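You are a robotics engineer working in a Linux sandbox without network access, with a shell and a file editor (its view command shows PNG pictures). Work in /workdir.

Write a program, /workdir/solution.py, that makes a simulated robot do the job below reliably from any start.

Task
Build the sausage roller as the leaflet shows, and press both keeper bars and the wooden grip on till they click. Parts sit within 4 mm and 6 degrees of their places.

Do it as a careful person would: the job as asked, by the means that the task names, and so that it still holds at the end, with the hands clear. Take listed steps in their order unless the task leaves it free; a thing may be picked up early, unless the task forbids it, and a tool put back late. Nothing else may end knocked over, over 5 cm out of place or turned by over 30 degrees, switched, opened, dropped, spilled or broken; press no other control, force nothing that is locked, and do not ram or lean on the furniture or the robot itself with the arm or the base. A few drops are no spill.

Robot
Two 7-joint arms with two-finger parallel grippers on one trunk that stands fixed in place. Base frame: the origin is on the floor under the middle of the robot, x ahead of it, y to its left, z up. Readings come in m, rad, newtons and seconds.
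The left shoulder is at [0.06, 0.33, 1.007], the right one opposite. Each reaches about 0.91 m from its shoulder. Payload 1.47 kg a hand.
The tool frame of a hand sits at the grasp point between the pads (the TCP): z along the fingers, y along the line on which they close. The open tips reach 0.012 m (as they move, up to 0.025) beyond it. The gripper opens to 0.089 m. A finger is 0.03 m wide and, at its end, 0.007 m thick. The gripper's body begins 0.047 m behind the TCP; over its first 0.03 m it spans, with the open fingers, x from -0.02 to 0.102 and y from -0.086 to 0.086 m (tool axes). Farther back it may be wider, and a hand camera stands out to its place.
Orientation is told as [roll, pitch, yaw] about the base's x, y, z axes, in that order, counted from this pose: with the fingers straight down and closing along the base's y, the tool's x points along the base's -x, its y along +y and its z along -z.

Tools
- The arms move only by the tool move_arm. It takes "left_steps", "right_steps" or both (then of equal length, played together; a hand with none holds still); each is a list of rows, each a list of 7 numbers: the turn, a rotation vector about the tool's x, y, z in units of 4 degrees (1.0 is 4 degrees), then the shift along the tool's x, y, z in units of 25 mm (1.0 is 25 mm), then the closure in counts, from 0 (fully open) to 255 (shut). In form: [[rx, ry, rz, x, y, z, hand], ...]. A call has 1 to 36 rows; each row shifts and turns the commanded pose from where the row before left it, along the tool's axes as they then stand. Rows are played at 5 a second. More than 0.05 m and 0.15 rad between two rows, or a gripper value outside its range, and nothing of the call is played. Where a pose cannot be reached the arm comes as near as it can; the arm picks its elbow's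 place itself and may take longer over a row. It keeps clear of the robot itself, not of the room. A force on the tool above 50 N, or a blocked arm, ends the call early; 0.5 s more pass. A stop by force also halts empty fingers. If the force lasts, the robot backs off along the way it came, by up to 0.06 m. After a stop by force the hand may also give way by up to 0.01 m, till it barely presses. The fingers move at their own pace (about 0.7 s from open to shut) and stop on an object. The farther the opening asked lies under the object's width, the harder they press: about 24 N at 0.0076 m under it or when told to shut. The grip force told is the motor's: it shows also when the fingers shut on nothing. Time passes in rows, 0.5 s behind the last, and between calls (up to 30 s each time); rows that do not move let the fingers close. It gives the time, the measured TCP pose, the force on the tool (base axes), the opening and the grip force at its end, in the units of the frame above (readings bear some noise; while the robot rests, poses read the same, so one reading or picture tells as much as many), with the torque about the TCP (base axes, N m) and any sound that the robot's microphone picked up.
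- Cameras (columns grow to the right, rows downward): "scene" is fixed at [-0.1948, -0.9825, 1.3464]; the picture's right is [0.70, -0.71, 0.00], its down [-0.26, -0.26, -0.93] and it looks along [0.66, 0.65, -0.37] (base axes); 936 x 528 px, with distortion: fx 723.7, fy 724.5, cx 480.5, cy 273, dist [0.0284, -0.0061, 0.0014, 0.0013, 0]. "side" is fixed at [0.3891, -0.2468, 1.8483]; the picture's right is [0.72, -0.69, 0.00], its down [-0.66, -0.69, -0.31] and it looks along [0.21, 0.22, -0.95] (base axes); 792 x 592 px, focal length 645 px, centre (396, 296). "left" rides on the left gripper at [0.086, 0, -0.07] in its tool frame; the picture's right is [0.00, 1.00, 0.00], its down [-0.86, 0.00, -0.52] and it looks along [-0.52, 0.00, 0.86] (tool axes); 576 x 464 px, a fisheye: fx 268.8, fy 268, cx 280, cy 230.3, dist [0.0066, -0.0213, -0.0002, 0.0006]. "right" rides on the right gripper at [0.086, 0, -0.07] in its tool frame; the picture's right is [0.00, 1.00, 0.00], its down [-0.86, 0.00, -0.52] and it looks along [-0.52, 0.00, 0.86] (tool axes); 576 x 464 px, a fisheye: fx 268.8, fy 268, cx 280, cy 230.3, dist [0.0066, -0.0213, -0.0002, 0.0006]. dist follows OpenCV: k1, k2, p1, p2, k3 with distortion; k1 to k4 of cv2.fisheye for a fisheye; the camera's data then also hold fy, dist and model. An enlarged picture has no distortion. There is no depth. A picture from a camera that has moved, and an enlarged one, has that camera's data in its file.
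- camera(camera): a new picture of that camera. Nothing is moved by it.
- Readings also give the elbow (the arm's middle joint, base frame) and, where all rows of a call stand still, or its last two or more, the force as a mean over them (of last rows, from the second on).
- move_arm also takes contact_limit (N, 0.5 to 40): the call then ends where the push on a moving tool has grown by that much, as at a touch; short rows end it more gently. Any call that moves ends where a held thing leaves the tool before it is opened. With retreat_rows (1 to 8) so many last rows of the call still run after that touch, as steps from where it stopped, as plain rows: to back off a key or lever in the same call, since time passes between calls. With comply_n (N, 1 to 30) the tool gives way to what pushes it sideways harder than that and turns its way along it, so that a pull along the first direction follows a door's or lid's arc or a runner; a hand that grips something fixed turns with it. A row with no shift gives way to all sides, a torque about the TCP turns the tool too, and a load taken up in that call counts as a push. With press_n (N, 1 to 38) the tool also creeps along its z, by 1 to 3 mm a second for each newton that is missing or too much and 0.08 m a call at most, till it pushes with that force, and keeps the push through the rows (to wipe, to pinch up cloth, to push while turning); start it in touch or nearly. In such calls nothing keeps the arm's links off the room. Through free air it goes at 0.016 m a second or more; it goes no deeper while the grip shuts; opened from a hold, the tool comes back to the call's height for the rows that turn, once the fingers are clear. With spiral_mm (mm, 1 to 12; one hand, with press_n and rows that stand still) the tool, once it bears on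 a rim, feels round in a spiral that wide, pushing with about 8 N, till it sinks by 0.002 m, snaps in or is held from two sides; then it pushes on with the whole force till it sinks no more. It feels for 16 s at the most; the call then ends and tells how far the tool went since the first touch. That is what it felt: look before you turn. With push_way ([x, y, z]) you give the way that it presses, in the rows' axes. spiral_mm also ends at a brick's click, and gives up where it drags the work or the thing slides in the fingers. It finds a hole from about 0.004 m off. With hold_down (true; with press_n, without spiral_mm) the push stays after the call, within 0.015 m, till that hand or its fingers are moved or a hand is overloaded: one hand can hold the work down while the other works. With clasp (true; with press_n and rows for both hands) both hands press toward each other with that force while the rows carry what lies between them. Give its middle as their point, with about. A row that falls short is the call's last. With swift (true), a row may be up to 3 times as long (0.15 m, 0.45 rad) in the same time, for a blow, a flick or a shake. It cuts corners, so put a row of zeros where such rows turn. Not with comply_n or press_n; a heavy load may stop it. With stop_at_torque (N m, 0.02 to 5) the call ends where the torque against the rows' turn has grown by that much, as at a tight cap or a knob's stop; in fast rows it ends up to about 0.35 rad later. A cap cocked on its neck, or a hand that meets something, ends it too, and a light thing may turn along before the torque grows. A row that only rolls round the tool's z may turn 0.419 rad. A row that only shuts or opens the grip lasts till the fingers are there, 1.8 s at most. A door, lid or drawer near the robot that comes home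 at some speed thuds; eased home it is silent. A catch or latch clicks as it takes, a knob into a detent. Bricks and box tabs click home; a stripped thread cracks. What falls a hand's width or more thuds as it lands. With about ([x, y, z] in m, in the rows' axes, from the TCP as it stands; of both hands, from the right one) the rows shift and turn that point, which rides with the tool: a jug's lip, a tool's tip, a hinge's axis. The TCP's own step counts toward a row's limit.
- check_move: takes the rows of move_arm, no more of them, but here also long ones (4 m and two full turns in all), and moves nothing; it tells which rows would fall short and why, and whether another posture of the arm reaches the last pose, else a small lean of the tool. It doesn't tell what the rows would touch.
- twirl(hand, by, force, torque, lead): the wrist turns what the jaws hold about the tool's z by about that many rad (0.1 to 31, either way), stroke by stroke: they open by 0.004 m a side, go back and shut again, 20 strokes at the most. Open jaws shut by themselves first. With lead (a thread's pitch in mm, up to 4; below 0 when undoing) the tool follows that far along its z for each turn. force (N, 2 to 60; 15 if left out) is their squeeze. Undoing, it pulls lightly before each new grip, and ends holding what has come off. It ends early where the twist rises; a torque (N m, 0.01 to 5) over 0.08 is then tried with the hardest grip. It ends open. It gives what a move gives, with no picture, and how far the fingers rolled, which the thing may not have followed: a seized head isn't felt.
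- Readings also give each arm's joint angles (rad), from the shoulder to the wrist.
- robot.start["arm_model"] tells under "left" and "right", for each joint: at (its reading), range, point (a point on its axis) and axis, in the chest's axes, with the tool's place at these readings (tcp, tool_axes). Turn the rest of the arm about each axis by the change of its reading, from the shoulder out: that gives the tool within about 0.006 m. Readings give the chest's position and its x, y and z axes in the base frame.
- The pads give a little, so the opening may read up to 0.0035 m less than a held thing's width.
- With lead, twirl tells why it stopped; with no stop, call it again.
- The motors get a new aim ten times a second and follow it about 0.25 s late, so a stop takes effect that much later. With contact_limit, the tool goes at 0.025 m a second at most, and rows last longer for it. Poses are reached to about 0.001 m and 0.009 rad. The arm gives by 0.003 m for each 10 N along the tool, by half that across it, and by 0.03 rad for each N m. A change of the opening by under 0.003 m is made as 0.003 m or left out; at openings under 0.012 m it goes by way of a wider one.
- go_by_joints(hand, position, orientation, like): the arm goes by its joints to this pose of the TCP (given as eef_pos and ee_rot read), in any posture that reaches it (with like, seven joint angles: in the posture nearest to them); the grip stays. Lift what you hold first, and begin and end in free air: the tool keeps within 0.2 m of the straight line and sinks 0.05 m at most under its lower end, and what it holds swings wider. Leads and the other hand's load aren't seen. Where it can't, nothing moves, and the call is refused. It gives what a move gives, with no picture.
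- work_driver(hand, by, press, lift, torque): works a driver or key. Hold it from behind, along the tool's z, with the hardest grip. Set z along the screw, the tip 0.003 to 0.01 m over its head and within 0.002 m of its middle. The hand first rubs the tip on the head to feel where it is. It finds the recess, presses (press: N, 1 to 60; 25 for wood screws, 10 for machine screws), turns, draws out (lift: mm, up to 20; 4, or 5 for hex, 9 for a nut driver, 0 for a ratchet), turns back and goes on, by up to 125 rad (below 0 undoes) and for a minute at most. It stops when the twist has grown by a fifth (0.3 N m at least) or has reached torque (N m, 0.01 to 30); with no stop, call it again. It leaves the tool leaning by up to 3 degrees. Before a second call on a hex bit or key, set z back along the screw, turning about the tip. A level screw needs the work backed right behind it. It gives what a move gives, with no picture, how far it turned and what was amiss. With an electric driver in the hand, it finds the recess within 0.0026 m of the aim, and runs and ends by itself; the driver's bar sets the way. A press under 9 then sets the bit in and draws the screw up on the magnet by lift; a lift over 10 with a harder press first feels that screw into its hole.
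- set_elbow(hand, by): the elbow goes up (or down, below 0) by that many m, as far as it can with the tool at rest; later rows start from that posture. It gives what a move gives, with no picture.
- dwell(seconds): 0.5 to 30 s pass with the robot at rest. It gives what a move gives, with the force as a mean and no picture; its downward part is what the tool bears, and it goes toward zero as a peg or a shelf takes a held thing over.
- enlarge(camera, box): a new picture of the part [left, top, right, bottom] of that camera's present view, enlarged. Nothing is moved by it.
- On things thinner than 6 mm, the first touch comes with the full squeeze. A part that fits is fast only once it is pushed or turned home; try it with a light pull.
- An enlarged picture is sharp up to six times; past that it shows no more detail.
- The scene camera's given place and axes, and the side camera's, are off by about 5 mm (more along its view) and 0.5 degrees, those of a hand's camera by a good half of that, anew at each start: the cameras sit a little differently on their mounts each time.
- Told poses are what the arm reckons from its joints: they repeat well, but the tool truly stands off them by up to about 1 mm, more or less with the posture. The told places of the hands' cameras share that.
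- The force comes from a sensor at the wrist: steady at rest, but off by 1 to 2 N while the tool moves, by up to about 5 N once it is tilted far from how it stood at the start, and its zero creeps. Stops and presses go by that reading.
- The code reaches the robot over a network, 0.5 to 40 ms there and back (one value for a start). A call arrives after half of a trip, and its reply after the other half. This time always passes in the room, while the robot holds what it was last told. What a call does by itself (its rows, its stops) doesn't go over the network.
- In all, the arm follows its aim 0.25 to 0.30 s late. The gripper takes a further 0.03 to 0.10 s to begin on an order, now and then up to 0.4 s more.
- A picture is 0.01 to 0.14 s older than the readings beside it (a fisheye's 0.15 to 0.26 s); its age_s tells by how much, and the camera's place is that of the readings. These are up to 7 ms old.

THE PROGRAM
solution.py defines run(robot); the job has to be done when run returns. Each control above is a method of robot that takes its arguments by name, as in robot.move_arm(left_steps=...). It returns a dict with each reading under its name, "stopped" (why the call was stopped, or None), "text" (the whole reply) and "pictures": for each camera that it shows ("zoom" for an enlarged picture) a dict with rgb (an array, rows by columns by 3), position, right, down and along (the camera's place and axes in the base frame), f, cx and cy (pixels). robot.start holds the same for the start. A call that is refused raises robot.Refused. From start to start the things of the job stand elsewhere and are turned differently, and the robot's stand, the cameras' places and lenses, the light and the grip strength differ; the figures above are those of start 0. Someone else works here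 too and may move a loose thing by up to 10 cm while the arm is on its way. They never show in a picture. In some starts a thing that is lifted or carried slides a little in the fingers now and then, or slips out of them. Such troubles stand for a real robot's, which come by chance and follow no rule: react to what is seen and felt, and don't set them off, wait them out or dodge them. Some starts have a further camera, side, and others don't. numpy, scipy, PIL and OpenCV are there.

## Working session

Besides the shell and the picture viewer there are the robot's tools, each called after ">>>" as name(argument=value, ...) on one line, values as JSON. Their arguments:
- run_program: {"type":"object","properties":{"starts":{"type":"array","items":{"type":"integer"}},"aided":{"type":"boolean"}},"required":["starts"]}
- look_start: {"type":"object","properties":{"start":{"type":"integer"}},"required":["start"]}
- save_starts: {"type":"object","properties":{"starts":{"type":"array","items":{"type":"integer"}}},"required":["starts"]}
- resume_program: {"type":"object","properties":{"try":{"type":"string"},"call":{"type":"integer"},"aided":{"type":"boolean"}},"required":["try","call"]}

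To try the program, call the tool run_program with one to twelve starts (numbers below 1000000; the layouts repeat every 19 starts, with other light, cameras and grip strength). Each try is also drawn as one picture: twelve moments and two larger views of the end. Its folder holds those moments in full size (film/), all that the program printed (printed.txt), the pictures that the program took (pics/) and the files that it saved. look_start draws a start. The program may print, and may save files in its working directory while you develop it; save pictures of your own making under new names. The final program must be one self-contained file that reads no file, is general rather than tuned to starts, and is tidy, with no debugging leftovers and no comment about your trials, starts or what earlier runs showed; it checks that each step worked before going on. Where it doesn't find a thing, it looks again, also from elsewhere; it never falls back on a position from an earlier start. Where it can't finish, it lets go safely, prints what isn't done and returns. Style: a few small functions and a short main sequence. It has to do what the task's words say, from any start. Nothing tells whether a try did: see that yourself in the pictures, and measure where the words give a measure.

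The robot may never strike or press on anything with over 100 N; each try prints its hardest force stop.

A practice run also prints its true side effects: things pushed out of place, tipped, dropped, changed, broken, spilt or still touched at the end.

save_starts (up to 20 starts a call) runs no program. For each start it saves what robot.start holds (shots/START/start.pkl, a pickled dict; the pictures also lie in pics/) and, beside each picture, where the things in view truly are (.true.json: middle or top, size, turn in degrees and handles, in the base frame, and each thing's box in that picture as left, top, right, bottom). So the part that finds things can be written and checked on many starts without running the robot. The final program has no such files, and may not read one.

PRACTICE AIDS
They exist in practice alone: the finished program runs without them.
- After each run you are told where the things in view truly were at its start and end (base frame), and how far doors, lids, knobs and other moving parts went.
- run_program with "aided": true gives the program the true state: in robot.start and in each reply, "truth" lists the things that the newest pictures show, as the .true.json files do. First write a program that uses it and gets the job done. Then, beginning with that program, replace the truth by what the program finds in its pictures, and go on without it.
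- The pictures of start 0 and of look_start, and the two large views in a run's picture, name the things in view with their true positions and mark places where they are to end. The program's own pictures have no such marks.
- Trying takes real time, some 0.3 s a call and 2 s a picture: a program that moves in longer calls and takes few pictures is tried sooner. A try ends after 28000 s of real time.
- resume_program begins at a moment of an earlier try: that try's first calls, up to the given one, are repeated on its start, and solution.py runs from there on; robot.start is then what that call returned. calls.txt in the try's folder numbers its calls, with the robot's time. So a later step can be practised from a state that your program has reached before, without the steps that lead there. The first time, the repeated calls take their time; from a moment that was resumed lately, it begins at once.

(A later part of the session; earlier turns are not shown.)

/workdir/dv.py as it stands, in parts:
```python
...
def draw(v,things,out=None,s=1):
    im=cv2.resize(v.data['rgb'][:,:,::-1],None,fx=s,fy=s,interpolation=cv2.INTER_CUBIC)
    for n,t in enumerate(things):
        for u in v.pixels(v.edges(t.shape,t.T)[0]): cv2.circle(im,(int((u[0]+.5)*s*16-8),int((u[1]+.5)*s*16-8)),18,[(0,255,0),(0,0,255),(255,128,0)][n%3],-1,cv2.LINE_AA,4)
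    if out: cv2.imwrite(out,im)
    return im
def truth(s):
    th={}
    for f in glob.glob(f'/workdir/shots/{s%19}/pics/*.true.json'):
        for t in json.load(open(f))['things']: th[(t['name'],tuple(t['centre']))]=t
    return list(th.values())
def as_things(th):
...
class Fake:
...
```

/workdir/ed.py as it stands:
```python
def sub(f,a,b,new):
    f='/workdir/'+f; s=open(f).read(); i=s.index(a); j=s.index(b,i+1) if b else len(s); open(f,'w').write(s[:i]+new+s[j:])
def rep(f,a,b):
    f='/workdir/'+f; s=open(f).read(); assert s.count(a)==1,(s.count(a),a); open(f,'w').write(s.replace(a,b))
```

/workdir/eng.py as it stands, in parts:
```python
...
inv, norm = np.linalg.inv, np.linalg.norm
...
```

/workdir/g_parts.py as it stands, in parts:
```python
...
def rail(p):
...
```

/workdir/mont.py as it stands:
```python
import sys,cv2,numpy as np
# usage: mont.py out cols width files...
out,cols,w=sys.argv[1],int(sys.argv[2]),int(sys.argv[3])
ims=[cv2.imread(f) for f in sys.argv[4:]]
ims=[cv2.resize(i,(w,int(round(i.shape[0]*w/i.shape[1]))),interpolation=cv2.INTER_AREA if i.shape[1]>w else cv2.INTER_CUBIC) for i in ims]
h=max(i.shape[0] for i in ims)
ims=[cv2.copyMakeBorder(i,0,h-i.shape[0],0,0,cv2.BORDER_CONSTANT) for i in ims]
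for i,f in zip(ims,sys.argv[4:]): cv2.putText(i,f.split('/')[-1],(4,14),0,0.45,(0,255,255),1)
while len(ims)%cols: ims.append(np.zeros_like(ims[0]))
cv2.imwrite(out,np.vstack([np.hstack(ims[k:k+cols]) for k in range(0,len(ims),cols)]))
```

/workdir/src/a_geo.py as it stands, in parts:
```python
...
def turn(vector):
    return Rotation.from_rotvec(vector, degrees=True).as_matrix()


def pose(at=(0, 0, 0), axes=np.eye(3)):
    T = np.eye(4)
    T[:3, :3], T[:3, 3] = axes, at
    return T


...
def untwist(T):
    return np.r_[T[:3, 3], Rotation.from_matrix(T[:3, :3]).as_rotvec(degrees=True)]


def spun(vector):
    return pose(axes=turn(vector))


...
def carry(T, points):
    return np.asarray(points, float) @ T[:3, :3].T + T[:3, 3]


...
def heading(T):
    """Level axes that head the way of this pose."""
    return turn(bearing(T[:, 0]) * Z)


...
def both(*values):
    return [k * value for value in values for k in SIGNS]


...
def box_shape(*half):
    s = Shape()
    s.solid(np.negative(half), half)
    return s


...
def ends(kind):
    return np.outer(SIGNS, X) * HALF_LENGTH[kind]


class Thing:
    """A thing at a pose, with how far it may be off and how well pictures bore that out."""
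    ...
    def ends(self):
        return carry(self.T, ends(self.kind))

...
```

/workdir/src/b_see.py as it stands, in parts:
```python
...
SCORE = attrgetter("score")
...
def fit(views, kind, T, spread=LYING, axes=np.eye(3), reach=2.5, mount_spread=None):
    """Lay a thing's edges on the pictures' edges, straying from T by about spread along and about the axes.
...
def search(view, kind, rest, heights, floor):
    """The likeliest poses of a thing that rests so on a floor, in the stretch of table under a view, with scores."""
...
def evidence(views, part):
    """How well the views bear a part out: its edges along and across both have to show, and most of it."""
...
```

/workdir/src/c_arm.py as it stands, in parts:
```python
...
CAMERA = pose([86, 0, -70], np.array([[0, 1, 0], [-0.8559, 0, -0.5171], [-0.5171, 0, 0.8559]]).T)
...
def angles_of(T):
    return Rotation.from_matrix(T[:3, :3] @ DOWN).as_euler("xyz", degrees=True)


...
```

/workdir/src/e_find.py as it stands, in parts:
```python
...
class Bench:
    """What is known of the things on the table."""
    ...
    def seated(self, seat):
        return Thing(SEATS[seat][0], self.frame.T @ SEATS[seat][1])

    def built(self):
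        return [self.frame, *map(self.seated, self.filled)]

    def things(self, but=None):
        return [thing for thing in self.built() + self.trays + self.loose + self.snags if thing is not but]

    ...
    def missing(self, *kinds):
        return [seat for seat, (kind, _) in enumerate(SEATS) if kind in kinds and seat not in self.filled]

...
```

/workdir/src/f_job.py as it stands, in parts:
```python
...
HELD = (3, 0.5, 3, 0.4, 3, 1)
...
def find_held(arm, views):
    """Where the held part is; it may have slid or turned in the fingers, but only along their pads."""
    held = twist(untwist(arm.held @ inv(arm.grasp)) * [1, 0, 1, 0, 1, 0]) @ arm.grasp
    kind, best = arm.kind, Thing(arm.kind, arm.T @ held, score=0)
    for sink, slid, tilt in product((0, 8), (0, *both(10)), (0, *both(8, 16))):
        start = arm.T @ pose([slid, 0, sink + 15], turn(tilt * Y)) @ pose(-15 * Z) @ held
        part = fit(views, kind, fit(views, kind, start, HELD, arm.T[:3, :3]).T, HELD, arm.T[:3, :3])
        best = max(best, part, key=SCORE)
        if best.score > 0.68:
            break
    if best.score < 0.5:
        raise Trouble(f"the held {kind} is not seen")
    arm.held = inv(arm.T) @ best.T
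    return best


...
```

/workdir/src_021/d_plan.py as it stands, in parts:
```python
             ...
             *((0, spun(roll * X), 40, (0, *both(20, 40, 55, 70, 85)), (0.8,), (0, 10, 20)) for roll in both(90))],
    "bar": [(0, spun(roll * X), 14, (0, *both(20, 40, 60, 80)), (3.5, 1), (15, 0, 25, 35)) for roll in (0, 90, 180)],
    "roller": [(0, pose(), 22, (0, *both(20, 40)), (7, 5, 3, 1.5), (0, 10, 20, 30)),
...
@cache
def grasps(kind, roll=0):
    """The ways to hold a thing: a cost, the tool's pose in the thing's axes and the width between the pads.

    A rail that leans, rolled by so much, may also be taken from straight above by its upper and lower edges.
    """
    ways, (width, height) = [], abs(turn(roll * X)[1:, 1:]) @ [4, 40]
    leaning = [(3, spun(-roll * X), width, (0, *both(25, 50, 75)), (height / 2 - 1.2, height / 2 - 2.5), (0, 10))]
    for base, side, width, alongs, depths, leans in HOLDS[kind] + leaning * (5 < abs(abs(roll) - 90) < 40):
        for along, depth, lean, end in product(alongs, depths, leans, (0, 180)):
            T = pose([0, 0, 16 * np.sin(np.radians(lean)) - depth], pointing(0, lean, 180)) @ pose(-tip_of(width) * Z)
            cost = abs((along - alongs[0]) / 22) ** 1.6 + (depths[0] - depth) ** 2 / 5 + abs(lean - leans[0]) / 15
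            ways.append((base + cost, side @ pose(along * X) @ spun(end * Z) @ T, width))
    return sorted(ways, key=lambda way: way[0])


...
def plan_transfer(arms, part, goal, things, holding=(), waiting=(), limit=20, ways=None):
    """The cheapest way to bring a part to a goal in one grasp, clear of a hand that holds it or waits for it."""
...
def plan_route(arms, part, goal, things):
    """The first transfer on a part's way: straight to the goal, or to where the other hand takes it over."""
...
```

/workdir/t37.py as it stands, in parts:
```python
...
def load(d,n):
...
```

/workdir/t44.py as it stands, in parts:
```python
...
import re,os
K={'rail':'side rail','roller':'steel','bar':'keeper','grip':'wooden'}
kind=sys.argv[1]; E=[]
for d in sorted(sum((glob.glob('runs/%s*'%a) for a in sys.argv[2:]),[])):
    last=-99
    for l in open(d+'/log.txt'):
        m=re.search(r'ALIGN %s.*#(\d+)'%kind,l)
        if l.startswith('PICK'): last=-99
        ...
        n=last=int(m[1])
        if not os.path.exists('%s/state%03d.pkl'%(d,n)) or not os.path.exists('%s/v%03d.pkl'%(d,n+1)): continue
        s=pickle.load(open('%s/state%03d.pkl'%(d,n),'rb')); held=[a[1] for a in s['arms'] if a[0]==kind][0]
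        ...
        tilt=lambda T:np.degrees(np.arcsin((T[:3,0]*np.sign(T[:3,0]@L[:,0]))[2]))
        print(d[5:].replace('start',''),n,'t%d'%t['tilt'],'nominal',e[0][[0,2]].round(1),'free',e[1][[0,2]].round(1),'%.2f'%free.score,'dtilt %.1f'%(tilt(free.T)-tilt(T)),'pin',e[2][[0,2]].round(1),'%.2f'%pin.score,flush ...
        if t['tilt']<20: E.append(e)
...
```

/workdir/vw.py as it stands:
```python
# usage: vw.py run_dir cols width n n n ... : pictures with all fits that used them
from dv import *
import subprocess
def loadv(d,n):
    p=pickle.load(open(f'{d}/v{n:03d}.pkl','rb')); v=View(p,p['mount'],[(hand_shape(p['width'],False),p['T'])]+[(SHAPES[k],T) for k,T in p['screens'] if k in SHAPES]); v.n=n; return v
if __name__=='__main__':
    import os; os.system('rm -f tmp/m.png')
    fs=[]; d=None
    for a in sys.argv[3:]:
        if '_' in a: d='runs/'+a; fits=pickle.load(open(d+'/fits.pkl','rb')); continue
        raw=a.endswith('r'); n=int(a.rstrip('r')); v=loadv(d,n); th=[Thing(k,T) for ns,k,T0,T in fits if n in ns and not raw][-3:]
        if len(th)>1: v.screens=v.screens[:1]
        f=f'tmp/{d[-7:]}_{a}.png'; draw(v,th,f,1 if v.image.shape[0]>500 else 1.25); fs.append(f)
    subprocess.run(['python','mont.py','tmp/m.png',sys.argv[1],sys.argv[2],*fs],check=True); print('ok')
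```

```bash
cd /workdir && cat > t45.py <<'EOF'
from vw import *
import os
ims=[]
for d,n in [a.split(':') for a in sys.argv[1:]]:
    d='runs/023_start'+d; n=int(n)
    s=pickle.load(open('%s/state%03d.pkl'%(d,n),'rb')); held=[a[1] for a in s['arms'] if a[0]=='bar'][0]
    vs=[loadv(d,k) for k in range(n+1,n+4)]; H=vs[0].data['T']; A=H[:3,:3]
    free=fit(vs,'bar',fit(vs,'bar',H@held,HELD,A).T,HELD,A)
    print(d,n,free.score,evidence(vs,free),(inv(H)@free.T)[:3,3])
    ims.append(np.vstack([cv2.resize(draw(v,[free]),(330,300)) for v in vs]))
cv2.imwrite('tmp/m.png',np.hstack(ims))
EOF
python t45.py 41:976 42:961 43:599 43:878 46:627
```

```text
runs/023_start41 976 0.7501024038941159 0.8116129816883081 [18.95  0.87 30.77]
runs/023_start42 961 0.8375533238972159 0.9006320865592043 [39.59  1.04 32.12]
runs/023_start43 599 0.734723098884355 0.6657930594580019 [-1.87  1.03 27.99]
runs/023_start43 878 0.7403391462055756 0.692523942987836 [-2.19  0.91 18.61]
runs/023_start46 627 0.8426524018314064 0.8989695409198457 [-1.55  0.71 20.07]
```

View /workdir/tmp/m.png

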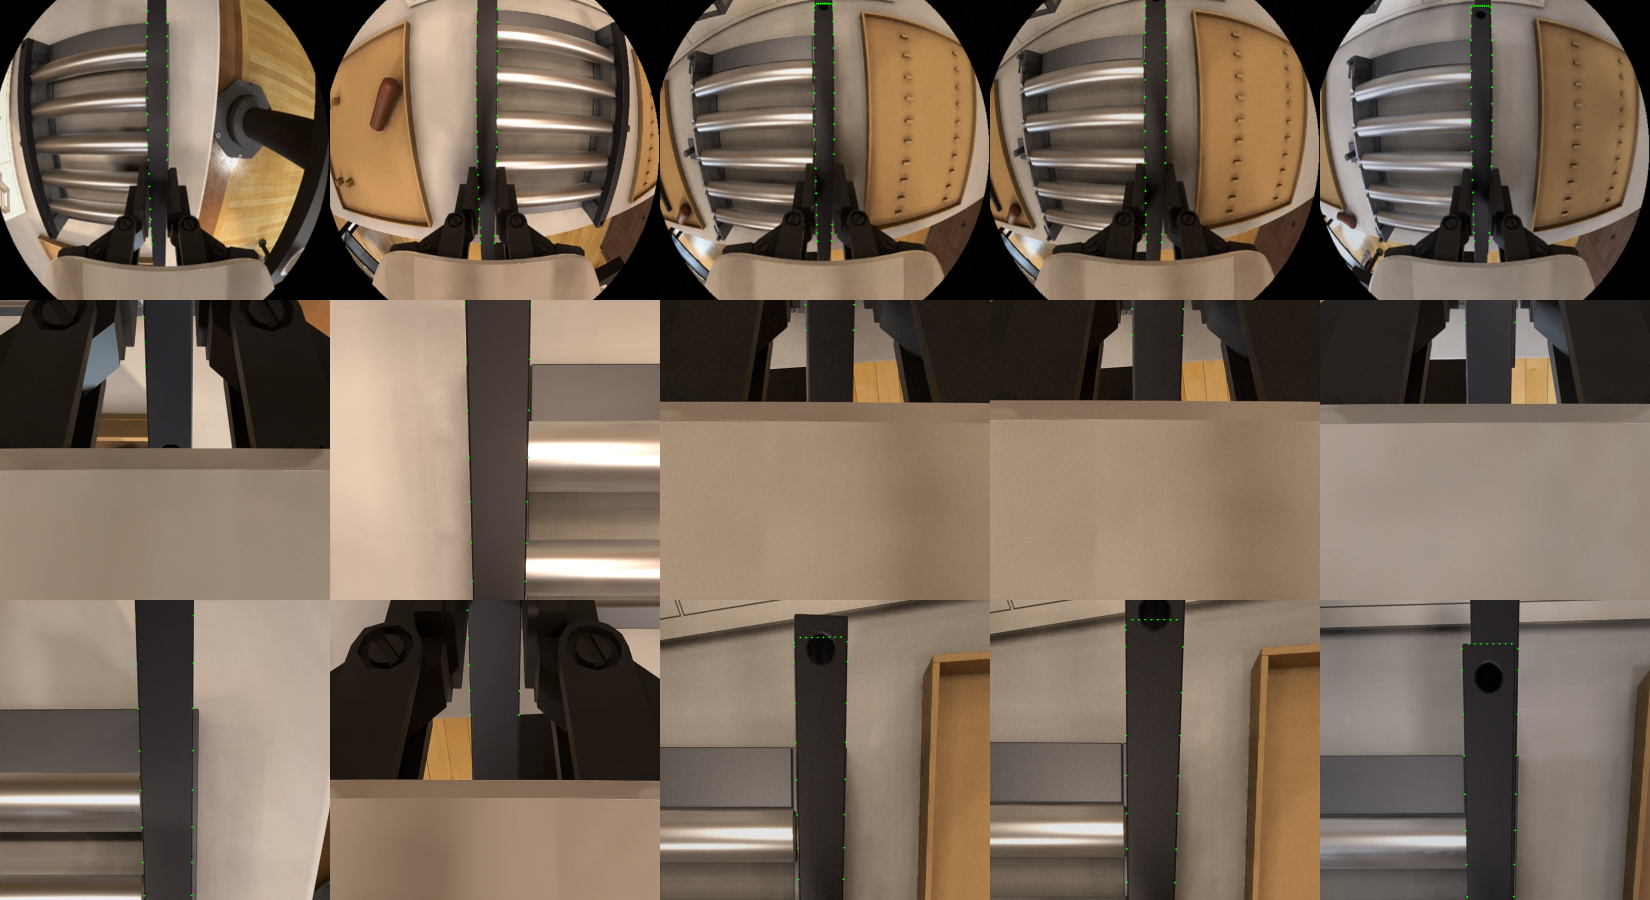

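```bash
cd /workdir && cat > t46.py <<'EOF'
# first look at align: how far the part was from where the grasp put it, and the evidence
from vw import *
import re,os
for kind in sys.argv[1].split(','):
  ev=[]
  for d in sorted(sum((glob.glob('runs/%s*'%a) for a in sys.argv[2:]),[])):
    fits=pickle.load(open(d+'/fits.pkl','rb')); last=-99
    for l in open(d+'/log.txt'):
        m=re.search(r'ALIGN %s.*#(\d+)'%kind,l)
        if l.startswith('PICK'): last=-99
        if not m or last>0: continue
        n=last=int(m[1])
        if not os.path.exists('%s/state%03d.pkl'%(d,n)) or not os.path.exists('%s/v%03d.pkl'%(d,n+1)): continue
        s=pickle.load(open('%s/state%03d.pkl'%(d,n),'rb')); held=[a[1] for a in s['arms'] if a[0]==kind][0]
        F=[f for f in fits if f[0][0]==n+1 and f[1]==kind]
        vs=[loadv(d,k) for k in F[0][0]]; H=vs[0].data['T']
        best=max((fit(vs,kind,f[3],6*[0.02],reach=1) for f in F[1::2]),key=SCORE)
        mv=untwist(inv(H)@best.T@inv(held)); dp=(inv(H)@best.T-held)[:3,3]; e=evidence(vs,best); ev.append(e)
        if abs(dp[0])>2.5 or abs(dp[2])>4 or abs(mv[4])>2.5 or len(F)>2: print(kind,d[5:].replace('start',''),n,'shift',dp.round(1),'tilt %.1f'%mv[4],'fits',len(F),'%.2f ev %.2f'%(best.score,e))
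  print(kind,len(ev),'evidence',np.percentile(ev,[0,10,50,90]).round(2))
EOF
export OMP_NUM_THREADS=1; python t46.py rail,grip 020 021 023 > tmp/o1.txt & python t46.py roller 021 023 > tmp/o2.txt;  python t46.py bar 021 >> tmp/o2.txt; wait; cat tmp/o1.txt tmp/o2.txt
```

```text
rail 021_31 195 shift [-8.5  0.3 21.6] tilt -3.3 fits 2 0.71 ev 0.71
rail 023_45 57 shift [-0.7 -0.3  4.2] tilt 0.0 fits 2 0.82 ev 0.83
rail 43 evidence [0.71 0.82 0.84 0.88]
grip 12 evidence [0.7  0.72 0.77 0.87]
roller 021_10 976 shift [17.2  0.6  0. ] tilt -4.8 fits 22 0.83 ev 0.84
roller 021_16 149 shift [0.7 0.6 2. ] tilt 0.2 fits 4 0.71 ev 0.72
roller 021_16 176 shift [ 0.3  1.5 -0.9] tilt 1.8 fits 6 0.74 ev 0.76
roller 021_16 233 shift [-0.4  0.7  0.4] tilt 0.9 fits 60 0.67 ev 0.69
roller 021_16 295 shift [0.3 0.7 2.1] tilt 3.8 fits 2 0.73 ev 0.74
roller 021_25 141 shift [0.8 0.6 0.2] tilt 3.5 fits 2 0.71 ev 0.73
roller 023_39 302 shift [-0.  -0.  -0.1] tilt -0.2 fits 4 0.70 ev 0.70
roller 023_41 248 shift [-2.5  0.6 -0.7] tilt -2.3 fits 2 0.77 ev 0.78
roller 023_45 145 shift [-1.2 -0.3  4.8] tilt 0.9 fits 2 0.76 ev 0.80
roller 023_47 151 shift [2.5 2.  0.8] tilt 3.2 fits 2 0.77 ev 0.79
roller 70 evidence [0.69 0.74 0.79 0.84]
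bar 021_10 1062 shift [-5.5  0.9  4.3] tilt -2.2 fits 2 0.81 ev 0.70
bar 021_16 439 shift [ 0.4 -0.2 -1.2] tilt 3.1 fits 2 0.72 ev 0.77
bar 16 evidence [0.5  0.54 0.7  0.82]
```

```bash
cd /workdir && cat > p.py <<'EOF'
from ed import *
sub('src/f_job.py','    for sink, slid, tilt in product(','    if best.score < 0.5:','''    for sink, tilt, slid in product((0, 8), (0, *both(8, 16)), (0, *both(5, 10))):
        start = arm.T @ pose((sink + 15) * Z, turn(tilt * Y)) @ pose(-15 * Z) @ held @ pose(slid * X)
        part = fit(views, kind, fit(views, kind, start, HELD, arm.T[:3, :3]).T, HELD, arm.T[:3, :3])
        part.score = evidence(views, part)
        best = part if part.score > best.score + 0.02 else best
        if best.score > (0.75 if kind == "bar" else 0.68):
            break
''')
EOF
python p.py; cat > t47.py <<'EOF'
# find_held from disturbed starts
from vw import *
import re,os,types
K={'rail':'side rail','roller':'steel','bar':'keeper','grip':'wooden'}
kind=sys.argv[1]; rng=np.random.default_rng(0)
for d in sorted(sum((glob.glob('runs/%s*'%a) for a in sys.argv[2:]),[])):
    last=-99
    for l in open(d+'/log.txt'):
        m=re.search(r'ALIGN %s.*#(\d+)'%kind,l)
        if l.startswith('PICK'): last=-99
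        if not m or last>0: continue
        n=last=int(m[1])
        if not os.path.exists('%s/state%03d.pkl'%(d,n)) or not os.path.exists('%s/v%03d.pkl'%(d,n+1)): continue
        s=pickle.load(open('%s/state%03d.pkl'%(d,n),'rb')); held=[a[1] for a in s['arms'] if a[0]==kind][0]
        vs=[loadv(d,k) for k in range(n+1,n+(3 if kind=='grip' else 4))]; H=vs[0].data['T']; tr=vs[0].data['truth']
        t=min([t for t in tr if K[kind] in t['name']],key=lambda t:norm(np.array(t['centre'])*1000-(H@held)[:3,3])); c=np.array(t['centre'])*1000
        if t['tilt']>20 and kind in('bar','rail'): continue
        end=max(carry(inv(H),Thing(kind,pose(c,(H@held)[:3,:3])).ends()+7*Z),key=lambda p:p[0]); ang=np.degrees(np.arctan2(end[0]-86,end[2]+70))
        out=[]
        for off in (0,rng.choice([-1,1])*rng.uniform(4,10)):
            arm=types.SimpleNamespace(kind=kind,T=H,held=held@pose(off*X),grasp=held); t0=time.time()
            try: p=find_held(arm,vs); out.append('off %3.0f e%s %.2f %.0fs'%(off,((p.T[:3,3]-c)@heading(H))[[0,2]].round(1),p.score,time.time()-t0))
            except Trouble: out.append('not seen')
        print(d[6:].replace('start',''),n,'ang %.0f'%ang,*out,flush=True)
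EOF
export OMP_NUM_THREADS=1; python t47.py bar 023_start3 023_start41 023_start42 021 > tmp/o1.txt & python t47.py bar 023_start43 023_start45 023_start46 023_start47 020 > tmp/o2.txt; wait; cat tmp/o1.txt tmp/o2.txt
```

```text
21_10 1062 ang 21 off   0 e[-2.9 -5. ] 0.81 0s off   6 e[-2.4 -3. ] 0.93 0s
21_10 1104 ang 12 off   0 e[-1.4 -2.7] 0.90 0s off   4 e[-1.3 -2.6] 0.89 0s
21_16 324 ang 12 off   0 e[-0.1 -3.3] 0.91 0s off  -9 e[ 0.4 -3.6] 0.91 0s
21_16 520 ang 24 off   0 e[-0.5 -0.5] 0.81 0s off  -9 e[ 8.9 -0.2] 0.83 0s
21_2 257 ang 18 off   0 e[-0.4 -2.4] 0.93 0s off   8 e[ 6.8 -2.2] 0.84 0s
21_2 447 ang 24 off   0 e[-0.3 -2.2] 0.85 0s off   7 e[-7.5  0. ] 0.79 0s
21_25 370 ang 17 off   0 e[ 0.7 -1.2] 0.89 0s off   9 e[ 0.8 -1.1] 0.88 0s
21_25 556 ang -1 off   0 e[ 0.6 -1.1] 0.87 0s off   4 e[ 0.6 -0.7] 0.86 0s
21_31 408 ang 12 off   0 e[-0.8  0.3] 0.92 0s off  -4 e[-0.6  0.1] 0.92 0s
21_31 485 ang 16 off   0 e[-1.  0.] 0.90 0s off   8 e[-1.1  0.1] 0.89 0s
21_32 783 ang 17 off   0 e[-0.6 -1.4] 0.88 0s off   9 e[-0.6 -1.5] 0.88 0s
21_32 848 ang 18 off   0 e[ 0.2 -1.7] 0.96 0s off  -7 e[ 6.6 -1.8] 0.88 0s
23_38 265 ang 18 off   0 e[-1.  -3.1] 0.92 0s off  -7 e[-1.1 -3.5] 0.91 0s
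23_38 310 ang 18 off   0 e[-1.8 -2.4] 0.91 0s off  -4 e[-1.8 -2.5] 0.91 0s
23_39 333 ang 17 off   0 e[ 0.2 -1. ] 0.94 0s off  -8 e[ 0.2 -1.1] 0.94 0s
23_39 451 ang 17 off   0 e[0.1 0.1] 0.90 0s off  -8 e[0.1 0.1] 0.90 0s
23_39 555 ang 18 off   0 e[ 0.2 -0.6] 0.88 0s off  -6 e[-0.4 -0.5] 0.87 0s
23_39 670 ang 17 off   0 e[1.2 0. ] 0.93 0s off  10 e[ 9.5 -0. ] 0.85 0s
23_41 379 ang 18 off   0 e[-0.7 -2.4] 0.83 0s off   8 e[-1.2 -2.5] 0.84 0s
23_41 508 ang 14 off   0 e[18.1 -2.5] 0.79 1s off   8 e[ 1.3 -3.6] 0.77 1s
23_41 603 ang 16 off   0 e[ 0.4 -0.1] 0.90 0s off   6 e[ 0.6 -0.3] 0.91 0s
23_41 976 ang 25 off   0 e[-2.7 -1. ] 0.81 0s off   5 e[ 2.1 -0.6] 0.83 0s
23_42 259 ang 18 off   0 e[ 0.4 -0.7] 0.88 0s off   7 e[ 0.5 -0.4] 0.88 0s
23_42 702 ang 19 off   0 e[ 0.1 -1.5] 0.89 0s off   6 e[ 0.2 -1.5] 0.89 0s
23_42 782 ang 18 off   0 e[-0.2 -2.5] 0.89 0s off  -9 e[-0.3 -2.6] 0.89 0s
23_42 961 ang 27 off   0 e[15.2 -0.6] 0.90 0s off -10 e[24.8 -0.2] 0.88 0s
23_42 1164 ang 24 off   0 e[ 0.6 -1.6] 0.85 0s off   7 e[ 8.  -1.8] 0.85 0s
20_10 1045 ang 23 off   0 e[-2.3 -3.6] 0.93 0s off   6 e[ 6.8 -4.2] 0.80 0s
20_22 461 ang 17 off   0 e[-0.6 -0.8] 0.90 0s off   4 e[-0.6 -0.8] 0.90 0s
20_22 493 ang 17 off   0 e[-0.2 -0.9] 0.91 0s off  -9 e[-0.2 -0.9] 0.91 0s
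20_28 531 ang 17 off   0 e[ 1.3 -2.7] 0.96 0s off  -9 e[ 1.3 -2.7] 0.96 0s
20_30 1297 ang 17 off   0 e[ 1.1 -2. ] 0.91 0s off   8 e[ 1.1 -1.9] 0.91 0s
20_30 1330 ang 17 off   0 e[ 1.4 -1.3] 0.91 0s off   7 e[ 1.5 -1.3] 0.91 0s
23_43 250 ang 11 off   0 e[-0.1 -1.3] 0.94 0s off   9 e[ 1.1 -1.3] 0.93 0s
23_43 410 ang 13 off   0 e[0.7 0.3] 0.86 0s off   4 e[0.8 0.3] 0.86 0s
23_43 599 ang 18 off   0 e[-0.7 -0.8] 0.85 0s off  -4 e[-0.7 -0.9] 0.85 0s
23_43 741 ang 18 off   0 e[-0.  -1.5] 0.84 0s off   8 e[ 0.  -1.6] 0.84 0s
23_43 878 ang 21 off   0 e[-0.5 -1.8] 0.82 0s off   9 e[ 3.7 -1.1] 0.82 0s
23_43 1017 ang 18 off   0 e[ 0.3 -1.4] 0.88 0s off  -7 e[ 6.3 -1. ] 0.86 0s
23_43 1158 ang 16 off   0 e[-0.3 -0.9] 0.91 0s off  -7 e[ 8.8 -1.7] 0.81 0s
23_45 274 ang 17 off   0 e[ 0.2 -1.7] 0.95 0s off  -4 e[ 0.2 -1.7] 0.95 0s
23_45 386 ang 18 off   0 e[ 0.1 -1.7] 0.93 0s off  -8 e[ 0.1 -1.6] 0.93 0s
23_45 496 ang 18 off   0 e[-0.2 -0.9] 0.90 0s off  -8 e[-0.2 -0.9] 0.90 0s
23_45 541 ang 18 off   0 e[-0.1 -1.5] 0.93 0s off  -6 e[-0.5 -1.2] 0.91 0s
23_46 573 ang 17 off   0 e[-0.4  3. ] 0.77 0s off  10 e[-0.3  3.1] 0.77 0s
23_46 627 ang 18 off   0 e[-4.2  5.1] 0.90 0s off   8 e[-3.4  5.2] 0.88 0s
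23_47 265 ang 18 off   0 e[-0.2 -1.6] 0.92 0s off   8 e[-0.1 -1.5] 0.92 0s
23_47 480 ang 17 off   0 e[-0.1 -0.7] 0.92 0s off   6 e[-0.  -0.8] 0.91 0s
23_47 618 ang 19 off   0 e[-0.1 -1. ] 0.90 0s off   5 e[-0.  -0.5] 0.90 0s
23_47 878 ang 25 off   0 e[-0.6 -1.9] 0.88 0s off   7 e[-7.8 -1.8] 0.88 0s
23_47 927 ang 19 off   0 e[-0.4 -1.6] 0.88 0s off   6 e[-0.4 -1.7] 0.89 0s
```

```bash
cd /workdir && head -1 t1[0-9].py t2[0-9].py t3[0-7].py | grep -v '^$' | paste - - | cut -c1-130; cat t31.py
```

```text
==> t10.py <==	from vw import *
==> t11.py <==	from dv import *
==> t12.py <==	# fit robustness: perturb good fits, count recoveries
==> t13.py <==	from vw import *
==> t14.py <==	from vw import *
==> t15.py <==	# planner on flat rails / side bars
==> t16.py <==	from vw import *
==> t17.py <==	from vw import *
==> t18.py <==	# bias of held-part vs frame estimates against truth, in tool-level axes (x toward camera side, y across, z up)
==> t19.py <==	import re,glob
==> t20.py <==	from vw import *
==> t21.py <==	# roller seat review scores vs truth
==> t22.py <==	# dataset of verified candidates: per-point features at the fitted pose, labels from truth
==> t23.py <==	from vw import *
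==> t24.py <==	import pickle,numpy as np
==> t25.py <==	from vw import *
==> t26.py <==	import re,glob,pickle,numpy as np
==> t27.py <==	from vw import *
==> t28.py <==	from dv import *
==> t29.py <==	from vw import *
==> t30.py <==	import pickle,numpy as np
==> t31.py <==	# offline: bar flip planning in all layouts
==> t32.py <==	from vw import *
==> t33.py <==	# evidence at logged picks
==> t34.py <==	# replay locate on recorded true candidates
==> t35.py <==	from vw import *
==> t36.py <==	# offline planning on the stuck states of run 020
==> t37.py <==	from dv import *
# offline: bar flip planning in all layouts
from dv import *
for s in map(int,sys.argv[1:]):
    th=as_things(truth(s)); b=Bench(Fake(s)); b.frame=[t for t in th if t.kind=='frame'][0]; b.trays=[t for t in th if 'tray' in t.kind]
    for a in b.arms: a.T=a.aim=a.home
    b.snags=[Thing("holder", rail.T @ pose([x, 0, -11]), shape=box_shape(6, 6, 9)) for rail in th if rail.kind=='rail' for x in both(71)]
    for seat in (7,8):
        t0=time.time()
        b.filled=list(range(7))+[7]*(seat==8); goal=b.seated(seat).T; part=Thing('bar',goal@spun(180*X),LYING)
        b.loose=[t for t in th if t.kind=='grip']+[t for t in th if t.kind=='bar'][:8-seat]+[part]
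        r0=plan_route(b.arms,part,goal,b.things(part)); t1=time.time()
        p=plan_route(b.arms,part,ON_ITS_SIDE,b.things(part)); msg='%d seat%d direct %s side %s'%(s,seat,bool(r0),p and '%s %.1f'%(p.arm.side,p.cost))
        if p:
            b.loose.remove(part); taker=b.arms[p.arm is b.arms[0]]; held=Thing('bar',p.give@inv(p.take)@part.T)
            q=plan_transfer([taker],held,ON_ITS_SIDE,b.things(),[Thing('hand',p.give,shape=hand_shape(14))],limit=30); msg+=' taker %s'%(q and '%.1f'%q.cost)
            if q:
                taker.kind,taker.held,taker.origin,taker.width='bar',inv(q.take)@held.T,[],12; t2=time.time()
                o=places_for(b,taker); t3=time.time()
                for i,(T,w) in enumerate(o[:8]):
                    r=plan_route(b.arms,Thing('bar',T@taker.held),goal,b.things())
                    if r: break
                P=T@taker.held; msg+=' places %d (%.0fs) #%d at %s yaw %.0f ztop %.1f route %s'%(len(o),t3-t2,i,P[:3,3].round(),bearing(P[:3,0]),P[2,2],r and '%.1f'%r.cost); taker.kind=None
        print(msg,'cpu %.0f %.0f'%(t1-t0,time.time()-t1),flush=True)
```

```bash
cd /workdir && cat > t48.py <<'EOF'
# offline: bar holds chosen in all layouts
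from dv import *
for s in map(int,sys.argv[1:]):
    th=as_things(truth(s)); b=Bench(Fake(s)); b.frame=[t for t in th if t.kind=='frame'][0]; b.trays=[t for t in th if 'tray' in t.kind]
    b.snags=[Thing("holder", rail.T @ pose([x, 0, -11]), shape=box_shape(6, 6, 9)) for rail in th if rail.kind=='rail' for x in both(71)]
    b.filled=list(range(7)); b.loose=[t for t in th if t.kind in('grip','bar')]; msg='%d:'%s
    for _ in range(2):
        seat=max(b.missing('bar'),key=lambda seat:norm(b.seated(seat).T[:3,3]-b.arms[0].shoulder)); goal=b.seated(seat).T
        aw=plan_transfer(b.arms,Thing('bar',goal),goal,b.built(),limit=20); msg+=' | awk %.1f'%aw.cost
        if aw.cost>2.5 and not b.drawn_near: b.drawn_near=True; b.frame.T=pose(-30*X)@b.frame.T; goal=b.seated(seat).T
        part=min([t for t in b.loose if t.kind=='bar'],key=lambda t:t.T[0,3]); p=plan_route(b.arms,part,goal,b.things(part))
        H=inv(p.take)@part.T; e=max(carry(H,ends('bar')),key=lambda p:p[0])
        msg+=' %s%s cost %.1f x %.0f lean %.0f ang %.0f'%(p.arm.side[0],'' if p.goal is goal else ' HO',p.cost,H[0,3],angles_of(p.take)[1],np.degrees(np.arctan2(e[0]-86,e[2]+70)))
        b.loose.remove(part); b.filled.append(seat)
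    print(msg,flush=True)
EOF
export OMP_NUM_THREADS=1; python t48.py $(seq 0 18) > tmp/o1.txt
cat > p.py <<'EOF'
from ed import *
rep('src/d_plan.py','(3.5, 1), (15, 0, 25, 35))','(3.5, 1), (25, 15, 35, 0))')
rep('src/d_plan.py','''            ways.append((base + cost, side @ pose(along * X) @ spun(end * Z) @ T, width))
''','''            T = side @ pose(along * X) @ spun(end * Z) @ T
            ways.append((base + cost + 3 * (kind == "bar" and not shows_end(T)), T, width))
''')
rep('src/d_plan.py','''@cache
def grasps(''','''def shows_end(grasp):
    """Whether the camera sees the far end of a bar held so; nothing else tells where along it the fingers are."""
    _, down, along = carry(inv(grasp @ CAMERA), ends("bar")).T
    return (down > -along).all()


@cache
def grasps(''')
EOF
python p.py; python t48.py $(seq 0 18) > tmp/o2.txt; paste -d'\n' tmp/o1.txt tmp/o2.txt
```

```text
0: | awk 0.1 l cost 0.2 x -0 lean 15 ang 16 | awk 0.0 l cost 0.1 x -0 lean 15 ang 16
0: | awk 0.1 l cost 0.2 x -1 lean 25 ang 10 | awk 0.0 l cost 0.1 x -1 lean 25 ang 10
1: | awk 0.6 l cost 0.4 x -0 lean 15 ang 16 | awk 0.5 l cost 0.4 x -0 lean 15 ang 16
1: | awk 0.6 l cost 0.4 x -1 lean 25 ang 10 | awk 0.5 l cost 0.4 x -1 lean 25 ang 10
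2: | awk 0.1 l cost 0.2 x -0 lean 15 ang 16 | awk 0.0 l cost 0.1 x -0 lean 15 ang 16
2: | awk 0.1 l cost 0.2 x -1 lean 25 ang 10 | awk 0.0 l cost 0.1 x -1 lean 25 ang 10
3: | awk 1.2 l cost 0.6 x -0 lean 15 ang 16 | awk 0.4 l cost 0.2 x -0 lean 15 ang 16
3: | awk 0.6 l cost 0.3 x -1 lean 25 ang 10 | awk 0.5 l cost 0.2 x -1 lean 25 ang 10
4: | awk 0.2 l cost 0.1 x -0 lean 15 ang 16 | awk 0.1 l cost 0.0 x -0 lean 15 ang 16
4: | awk 0.2 l cost 0.1 x -1 lean 25 ang 10 | awk 0.1 l cost 0.0 x -1 lean 25 ang 10
5: | awk 0.1 l cost 0.7 x -1 lean 25 ang 10 | awk 0.0 l cost 0.0 x -0 lean 15 ang 16
5: | awk 0.1 l cost 0.1 x -1 lean 25 ang 10 | awk 0.0 l cost 0.0 x -1 lean 25 ang 10
6: | awk 0.2 l cost 0.2 x -0 lean 15 ang 16 | awk 0.1 l cost 0.2 x -0 lean 15 ang 16
6: | awk 0.2 l cost 0.2 x -1 lean 25 ang 10 | awk 0.1 l cost 0.2 x -1 lean 25 ang 10
7: | awk 0.7 l cost 0.5 x -0 lean 15 ang 16 | awk 0.5 l cost 0.4 x -0 lean 15 ang 16
7: | awk 0.7 l cost 0.5 x -1 lean 25 ang 10 | awk 0.5 l cost 0.4 x -1 lean 25 ang 10
8: | awk 0.2 l cost 0.2 x -0 lean 15 ang 16 | awk 0.1 l cost 0.2 x -0 lean 15 ang 16
8: | awk 0.2 l cost 0.2 x -1 lean 25 ang 10 | awk 0.1 l cost 0.2 x -1 lean 25 ang 10
9: | awk 0.2 l cost 0.2 x -0 lean 15 ang 16 | awk 0.1 l cost 0.2 x -0 lean 15 ang 16
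9: | awk 0.2 l cost 0.2 x -1 lean 25 ang 10 | awk 0.1 l cost 0.2 x -1 lean 25 ang 10
10: | awk 4.2 l HO cost 7.0 x 46 lean 35 ang 17 | awk 0.7 l cost 2.9 x 17 lean 25 ang 16
10: | awk 3.6 l HO cost 9.4 x 46 lean 35 ang 17 | awk 0.7 l cost 2.3 x 13 lean 35 ang 9
11: | awk 0.1 l cost 0.1 x -0 lean 15 ang 16 | awk 0.0 l cost 0.0 x -0 lean 15 ang 16
11: | awk 0.1 l cost 0.1 x -1 lean 25 ang 10 | awk 0.0 l cost 0.0 x -1 lean 25 ang 10
12: | awk 0.0 l cost 1.2 x -1 lean 25 ang 10 | awk 0.1 l cost 0.2 x -0 lean 15 ang 16
12: | awk 0.0 l cost 0.6 x -1 lean 25 ang 10 | awk 0.1 l cost 0.2 x -1 lean 25 ang 10
13: | awk 0.1 l cost 2.6 x -20 lean 25 ang 3 | awk 0.1 l cost 0.2 x -0 lean 15 ang 16
13: | awk 0.1 l cost 2.0 x -20 lean 25 ang 3 | awk 0.1 l cost 0.2 x -1 lean 25 ang 10
14: | awk 0.2 l cost 0.1 x -0 lean 15 ang 16 | awk 0.1 l cost 1.2 x -0 lean 15 ang 16
14: | awk 0.2 l cost 0.1 x -1 lean 25 ang 10 | awk 0.1 l cost 1.8 x -20 lean 25 ang 3
15: | awk 0.2 l cost 0.2 x -0 lean 15 ang 16 | awk 0.1 l cost 0.2 x -0 lean 15 ang 16
15: | awk 0.2 l cost 0.2 x -1 lean 25 ang 10 | awk 0.1 l cost 0.2 x -1 lean 25 ang 10
16: | awk 0.0 l cost 1.9 x -1 lean 25 ang 10 | awk 0.3 l cost 0.3 x -0 lean 15 ang 16
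16: | awk 0.0 l cost 1.3 x -1 lean 25 ang 10 | awk 0.3 l cost 0.3 x -1 lean 25 ang 10
17: | awk 0.2 l cost 0.1 x -0 lean 15 ang 16 | awk 0.1 l cost 0.0 x -0 lean 15 ang 16
17: | awk 0.2 l cost 0.1 x -1 lean 25 ang 10 | awk 0.1 l cost 0.0 x -1 lean 25 ang 10
18: | awk 0.1 l cost 0.2 x -0 lean 15 ang 16 | awk 0.0 l cost 1.2 x -0 lean 15 ang 16
18: | awk 0.1 l cost 0.2 x -1 lean 25 ang 10 | awk 0.0 l cost 1.2 x -1 lean 25 ang 10
```

```bash
cd /workdir && grep -h -E 'press[0-9]{2}' runs/023_*/log.txt | sed -e 's/ q[-0-9,]* / /' -e 's/push_\[[^]]*\]//' -e "s/{'heard': 'snap'.*/SNAP/" | cut -c1-120; awk '/#220/,/#232 /' runs/023_start39/log.txt | sed -e 's/ q[-0-9,]* / /' -e 's/push_\[[^]]*\]//' | cut -c1-150;  awk '/#254/,/#268 /' runs/023_start39/log.txt | sed -e 's/ q[-0-9,]* / /' -e 's/push_\[[^]]*\]//' | cut -c1-150
```

```text
  #298 t450 l n8 (659.0,-45.3,825.9|-0.1,13.4,169.2) w0.0 F[-2.4  1.  22. ] press24  compl3  SNAP
  #361 t509 l n8 (691.7,116.3,825.5|0.2,10.9,169.1) w0.0 F[-2.6  0.8 22.4] press24  compl3  SNAP
  #402 t586 r n8 (645.9,-89.4,835.9|-0.2,0.8,-155.6) w0.0 F[-5.4 -2.7 24.6] press24  compl3  SNAP
  #857 t1214 r n8 (708.9,23.8,830.2|1.2,13.7,-86.7) w0.0 F[-4.5 -3.  23.2] press24  compl3   
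  #858 t1216 r n8 (708.3,24.2,829.9|1.4,12.8,-86.7) w0.0 F[-1.7 -1.6 29.4] press30  compl3   
  #859 t1218 r n8 (708.3,24.7,829.7|1.4,11.6,-86.7) w0.0 F[-1.2 -0.3 34.5] press35  compl3   
  #953 t1345 r n8 (708.3,24.4,830.7|1.0,13.8,-87.0) w0.0 F[-2.6 -1.9 22.1] press24  compl3   
  #954 t1347 r n8 (708.2,24.7,830.5|1.3,13.0,-86.9) w0.0 F[-0.6 -0.4 29.3] press30  compl3   
  #955 t1350 r n8 (708.1,25.5,830.3|1.2,11.7,-86.9) w0.0 F[-1.6 -1.  35.4] press35  compl3   
  #1176 t1602 l n8 (711.0,6.5,829.7|-0.2,9.6,93.2) w0.0 F[-6.1  3.4 25.6] press24  compl3   
  #1177 t1605 l n8 (710.2,5.3,829.4|-0.4,7.8,93.0) w0.0 F[ 0.6 -2.5 28.6] press30  compl3   
  #1178 t1607 l n8 (710.5,4.9,828.9|-0.5,6.1,93.1) w0.0 F[-1.1 -2.2 34.9] press35  compl3   
  #335 t576 r n8 (716.6,11.1,830.2|0.5,13.7,-85.8) w0.0 F[-5.2 -2.4 24.2] press24  compl3   
  #336 t578 r n8 (716.0,11.5,829.9|1.2,12.7,-85.9) w0.0 F[-1.5  0.3 29.9] press30  compl3   
  #337 t580 r n8 (715.9,11.5,830.1|1.2,11.6,-86.0) w0.0 F[-1.  -0.6  3. ] press35  compl3 stopped in row 8 (right hand):
  #446 t771 r n8 (716.8,5.3,831.6|1.2,24.0,-85.3) w0.0 F[-2.1 -0.7 22.5] press24  compl3  {'stops so far': 1} stops so f
  #447 t773 r n8 (716.9,5.4,831.5|1.2,23.9,-85.6) w0.0 F[-2.9 -1.4 30.9] press30  compl3  {'stops so far': 1} stops so f
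  #448 t775 r n8 (716.8,5.4,831.5|1.6,23.7,-85.2) w0.0 F[-0.6  0.  34.5] press35  compl3  {'stops so far': 1} stops so f
  #590 t963 l n8 (712.3,-7.7,824.4|-1.2,5.9,94.3) w0.0 F[-4.3  1.6 23.3] press24  compl3  SNAP
  #684 t1044 l n8 (554.0,-18.5,830.0|-0.8,12.9,94.8) w0.0 F[-2.7  0.9 23.3] press24  compl3  {'stops so far': 1} stops s
  #685 t1046 l n8 (554.3,-18.9,829.4|-0.7,11.5,95.0) w0.0 F[-0.6  0.8 29.6] press30  compl3  {'stops so far': 1} stops s
  #686 t1048 l n8 (554.0,-19.8,829.2|-0.8,10.0,95.0) w0.0 F[-0.7 -0.2 33.4] press35  compl3  {'stops so far': 1} stops s
  #913 t1349 l n8 (553.7,-17.7,830.4|-0.7,14.0,94.8) w0.0 F[-2.9  1.8 23.9] press24  compl3  {'stops so far': 1} stops s
  #914 t1351 l n8 (553.7,-18.3,829.8|-0.7,12.8,94.5) w0.0 F[-2.1  2.6 29.2] press30  compl3  {'stops so far': 1} stops s
  #915 t1353 l n8 (554.0,-18.9,829.7|-0.6,11.4,94.7) w0.0 F[-0.5 -0.1 34.4] press35  compl3  {'stops so far': 1} stops s
  #1050 t1554 l n8 (552.6,-18.2,826.1|-0.6,12.1,94.0) w0.0 F[-3.8  1.9 24. ] press24  compl3  SNAP
  #1093 t1636 r n8 (768.7,8.8,839.4|0.7,21.3,-154.7) w0.0 F[-2.9 -1.8 22.7] press24  compl3  SNAP
  #761 t992 l n8 (670.4,-110.0,830.4|0.5,13.4,176.2) w0.0 F[ 0.2  0.8 21.7] press24  compl3   
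  #762 t994 l n8 (670.7,-110.1,830.3|0.3,12.8,176.2) w0.0 F[-0.3  1.3 29.1] press30  compl3   
  #763 t997 l n8 (670.8,-110.0,830.3|0.2,11.6,176.2) w0.0 F[-0.7  0.6  2.4] press35  compl3 stopped in row 8 (left hand)
  #832 t1074 l n8 (670.8,-109.9,826.0|0.6,13.1,176.3) w0.0 F[-0.8  1.8 21.7] press24  compl3  SNAP
  #898 t1169 l n8 (681.8,53.8,825.7|0.2,11.7,176.3) w0.0 F[-2.2  1.2 22.8] press24  compl3  {'stops so far': 1} stops so
  #899 t1171 l n8 (682.7,53.7,825.3|0.3,10.3,176.3) w0.0 F[-0.2  0.5 29.9] press30  compl3  {'stops so far': 1} stops so
  #900 t1173 l n8 (683.4,53.6,825.1|0.2,8.7,176.3) w0.0 F[ 1.3 -0.1 34. ] press35  compl3  {'stops so far': 1} stops so 
  #1187 t1708 r n8 (678.3,55.1,826.9|-0.4,17.1,176.5) w0.0 F[-1.5 -1.4 22.7] press24  compl3  SNAP
  #1233 t1791 r n8 (658.9,-155.6,835.8|0.0,0.5,-163.6) w0.0 F[-3.4 -0.4 23.5] press24  compl3  SNAP
  #483 t585 l n8 (705.0,-108.5,831.9|0.6,27.0,173.9) w0.0 F[-3.9  2.  22.5] press24  compl3   
  #484 t588 l n8 (704.7,-108.3,831.9|0.9,27.7,174.0) w0.0 F[-2.9  1.3 29.8] press30  compl3   
  #485 t590 l n8 (704.5,-108.1,831.7|0.8,27.8,173.9) w0.0 F[-1.8  0.6  2.3] press35  compl3 stopped in row 8 (left hand)
  #530 t689 l n8 (692.7,36.3,826.3|-0.6,13.6,92.7) w0.0 F[-3.6  1.3 23.5] press24  compl3  SNAP
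  #640 t784 l n8 (529.8,27.4,825.4|-0.1,10.5,92.8) w0.0 F[-2.6  1.3 22. ] press24  compl3  SNAP
  #682 t882 r n8 (746.0,46.9,839.7|0.0,21.0,-152.5) w0.0 F[-3.5 -2.4 21.8] press24  compl3  SNAP
  #320 t470 l n8 (685.0,-70.7,830.0|0.5,9.4,-177.1) w0.0 F[-0.8  0.5 22.3] press24  compl3   
  #321 t472 l n8 (685.5,-70.6,829.7|0.7,8.2,-177.0) w0.0 F[ 0.2  1.2 30.3] press30  compl3   
  #322 t475 l n8 (686.7,-70.3,829.5|0.9,6.6,-177.0) w0.0 F[-1.   0.6  1.6] press35  compl3 stopped in row 8 (left hand):
  #683 t979 r n8 (682.4,-68.7,830.3|-0.2,13.0,-177.3) w0.0 F[-2.7 -1.7 23.4] press24  compl3  {'stops so far': 1} stops 
  #684 t981 r n8 (682.8,-68.6,830.1|-0.2,12.1,-177.2) w0.0 F[-1.5 -1.1 30. ] press30  compl3  {'stops so far': 1} stops 
  #685 t984 r n8 (683.7,-68.3,830.1|-0.3,10.4,-177.1) w0.0 F[-0.3 -1.8 35. ] press35  compl3  {'stops so far': 1} stops 
  #815 t1177 l n8 (680.1,-70.3,826.0|0.3,14.1,-177.6) w0.0 F[-2.3  1.4 22.7] press24  compl3  {'stops so far': 1} stops 
  #816 t1180 l n8 (680.5,-70.3,825.8|0.5,13.2,-177.5) w0.0 F[ 0.7 -0.2 28.8] press30  compl3  {'stops so far': 1} stops 
  #817 t1182 l n8 (681.1,-70.1,825.4|0.4,11.9,-177.4) w0.0 F[ 2.1  0.4 33.6] press35  compl3  {'stops so far': 1} stops 
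  #898 t1336 l n8 (677.5,-68.3,826.6|0.3,15.0,-177.8) w0.0 F[-2.4  1.1 22.2] press24  compl3  SNAP
  #981 t1460 r n8 (673.2,96.2,830.8|-0.7,13.6,-178.4) w0.0 F[-1.2 -2.8 23.2] press24  compl3  {'stops so far': 1} stops 
  #982 t1462 r n8 (673.5,96.2,830.6|-0.6,12.9,-178.4) w0.0 F[ 1.5 -1.  28.9] press30  compl3  {'stops so far': 1} stops 
  #983 t1465 r n8 (673.4,95.8,830.6|-0.5,11.9,-178.5) w0.0 F[ 0.2 -0.8  1.6] press35  compl3 stopped in row 8 (right han
INSTALL roller #220
SHIFT roller(880.5,-393.4,750.4|-0.1,0.1,77.3) #220
SLIDE roller(880.5,-393.4,750.4|-0.1,0.1,77.3) #220
PICK roller(880.5,-393.4,750.4|-0.1,0.1,77.3) #220
  #221 t373 r n21 (851.1,-386.3,817.6|25.2,-0.1,-102.5) w29.6 F[-0.1 -0.4  0.3]    
    locate [222, 223, 224] roller (881.3,-392.8,751.2|-0.2,0.1,77.3) from (880.5,-393.4,750.4|-0.1,0.1,77.3) 0.76 
  #225 t385 r n4 (857.7,-387.4,803.5|25.2,-0.1,-102.5) w29.6 F[-0.3 -0.4  0.4]    
  #226 t388 r n14 (870.6,-390.4,776.7|25.2,-0.1,-102.5) w29.6 F[-0.4 -0.4  0.2] conta5   
    short 0.7
  #227 t390 r n2 (870.8,-390.2,778.1|25.3,-0.1,-102.5) w17.9 F[-1.1 -0.6  2.8]    
  #228 t391 r n36 (863.3,-394.7,780.7|25.8,-0.2,-102.5) w13.3 F[-0.1 -0.3  1.6] conta20 stopped in row 4 (right hand): the held thing left the tool; t
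LET_GO 18.299999999999997 #228
  #229 t393 r n2 (863.4,-394.7,780.8|25.8,-0.2,-102.5) w18.5 F[-0.3 -0.5  0.1]    
  #230 t395 r n8 (844.7,-390.5,821.0|25.8,-0.2,-102.5) w18.5 F[-0.1 -0.5  0.2]    
WITHDRAW #230
  #231 t396 l n1 (572.0,349.8,980.9|-0.1,24.9,179.8) w88.9 F[0.2 0.2 0.2]    
  #232 t396 r n1 (844.8,-390.5,821.0|25.8,-0.2,-102.5) w18.5 F[-0.2 -0.5  0.2]    
INSTALL roller #254
SHIFT roller(906.9,-403.1,750.4|-0.1,0.1,77.2) #254
SLIDE roller(906.9,-403.1,750.4|-0.1,0.1,77.2) #254
PICK roller(906.9,-403.1,750.4|-0.1,0.1,77.2) #254
  #255 t471 r n24 (865.5,-393.3,808.1|35.0,-0.1,-102.5) w26.8 F[-0.4 -0.5  0.2]    
    locate [256, 257, 258] roller (908.1,-402.4,751.2|-0.0,0.2,77.1) from (906.9,-403.1,750.4|-0.1,0.1,77.2) 0.79 
  #259 t480 r n4 (875.0,-394.2,797.6|35.0,-0.1,-103.0) w26.8 F[-0.3 -0.4  0.4]    
  #260 t481 r n3 (875.7,-395.1,798.0|35.0,-0.1,-103.0) w26.8 F[-0.4 -0.3  0.3]    
  #261 t484 r n14 (893.1,-399.1,771.7|35.0,-0.1,-103.0) w26.8 F[-1.1  0.1  2.4] conta5   
    short 1.0
  #262 t485 r n2 (893.2,-399.3,771.5|34.7,-0.3,-103.0) w21.6 F[-0.4 -0.9  2.3]    
  #263 t493 r n35 (815.0,-380.9,771.5|34.7,-0.5,-103.0) w21.6 F[-0.1 -0.6  0.3] conta20   
LET_GO 26.6 #263
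  #264 t494 r n2 (814.7,-380.8,771.5|34.9,-0.3,-103.0) w25.5 F[0.4 0.3 1.9]    
  #265 t496 r n8 (789.2,-375.6,807.6|34.9,-0.4,-103.0) w26.0 F[-0.2 -0.3  0.4]    
WITHDRAW #265
  #266 t497 l n1 (571.4,349.9,981.3|-0.1,25.0,-179.9) w88.9 F[ 0.1  0.2 -0.1]    
  #267 t498 r n1 (789.3,-375.5,807.6|34.9,-0.4,-103.0) w26.0 F[-0.4 -0.3  0.2]    
LET_GO 34.0 #267
  #268 t499 r n2 (789.3,-375.5,807.6|34.9,-0.4,-103.0) w34.1 F[-0.4 -0.4  0.3]    
```

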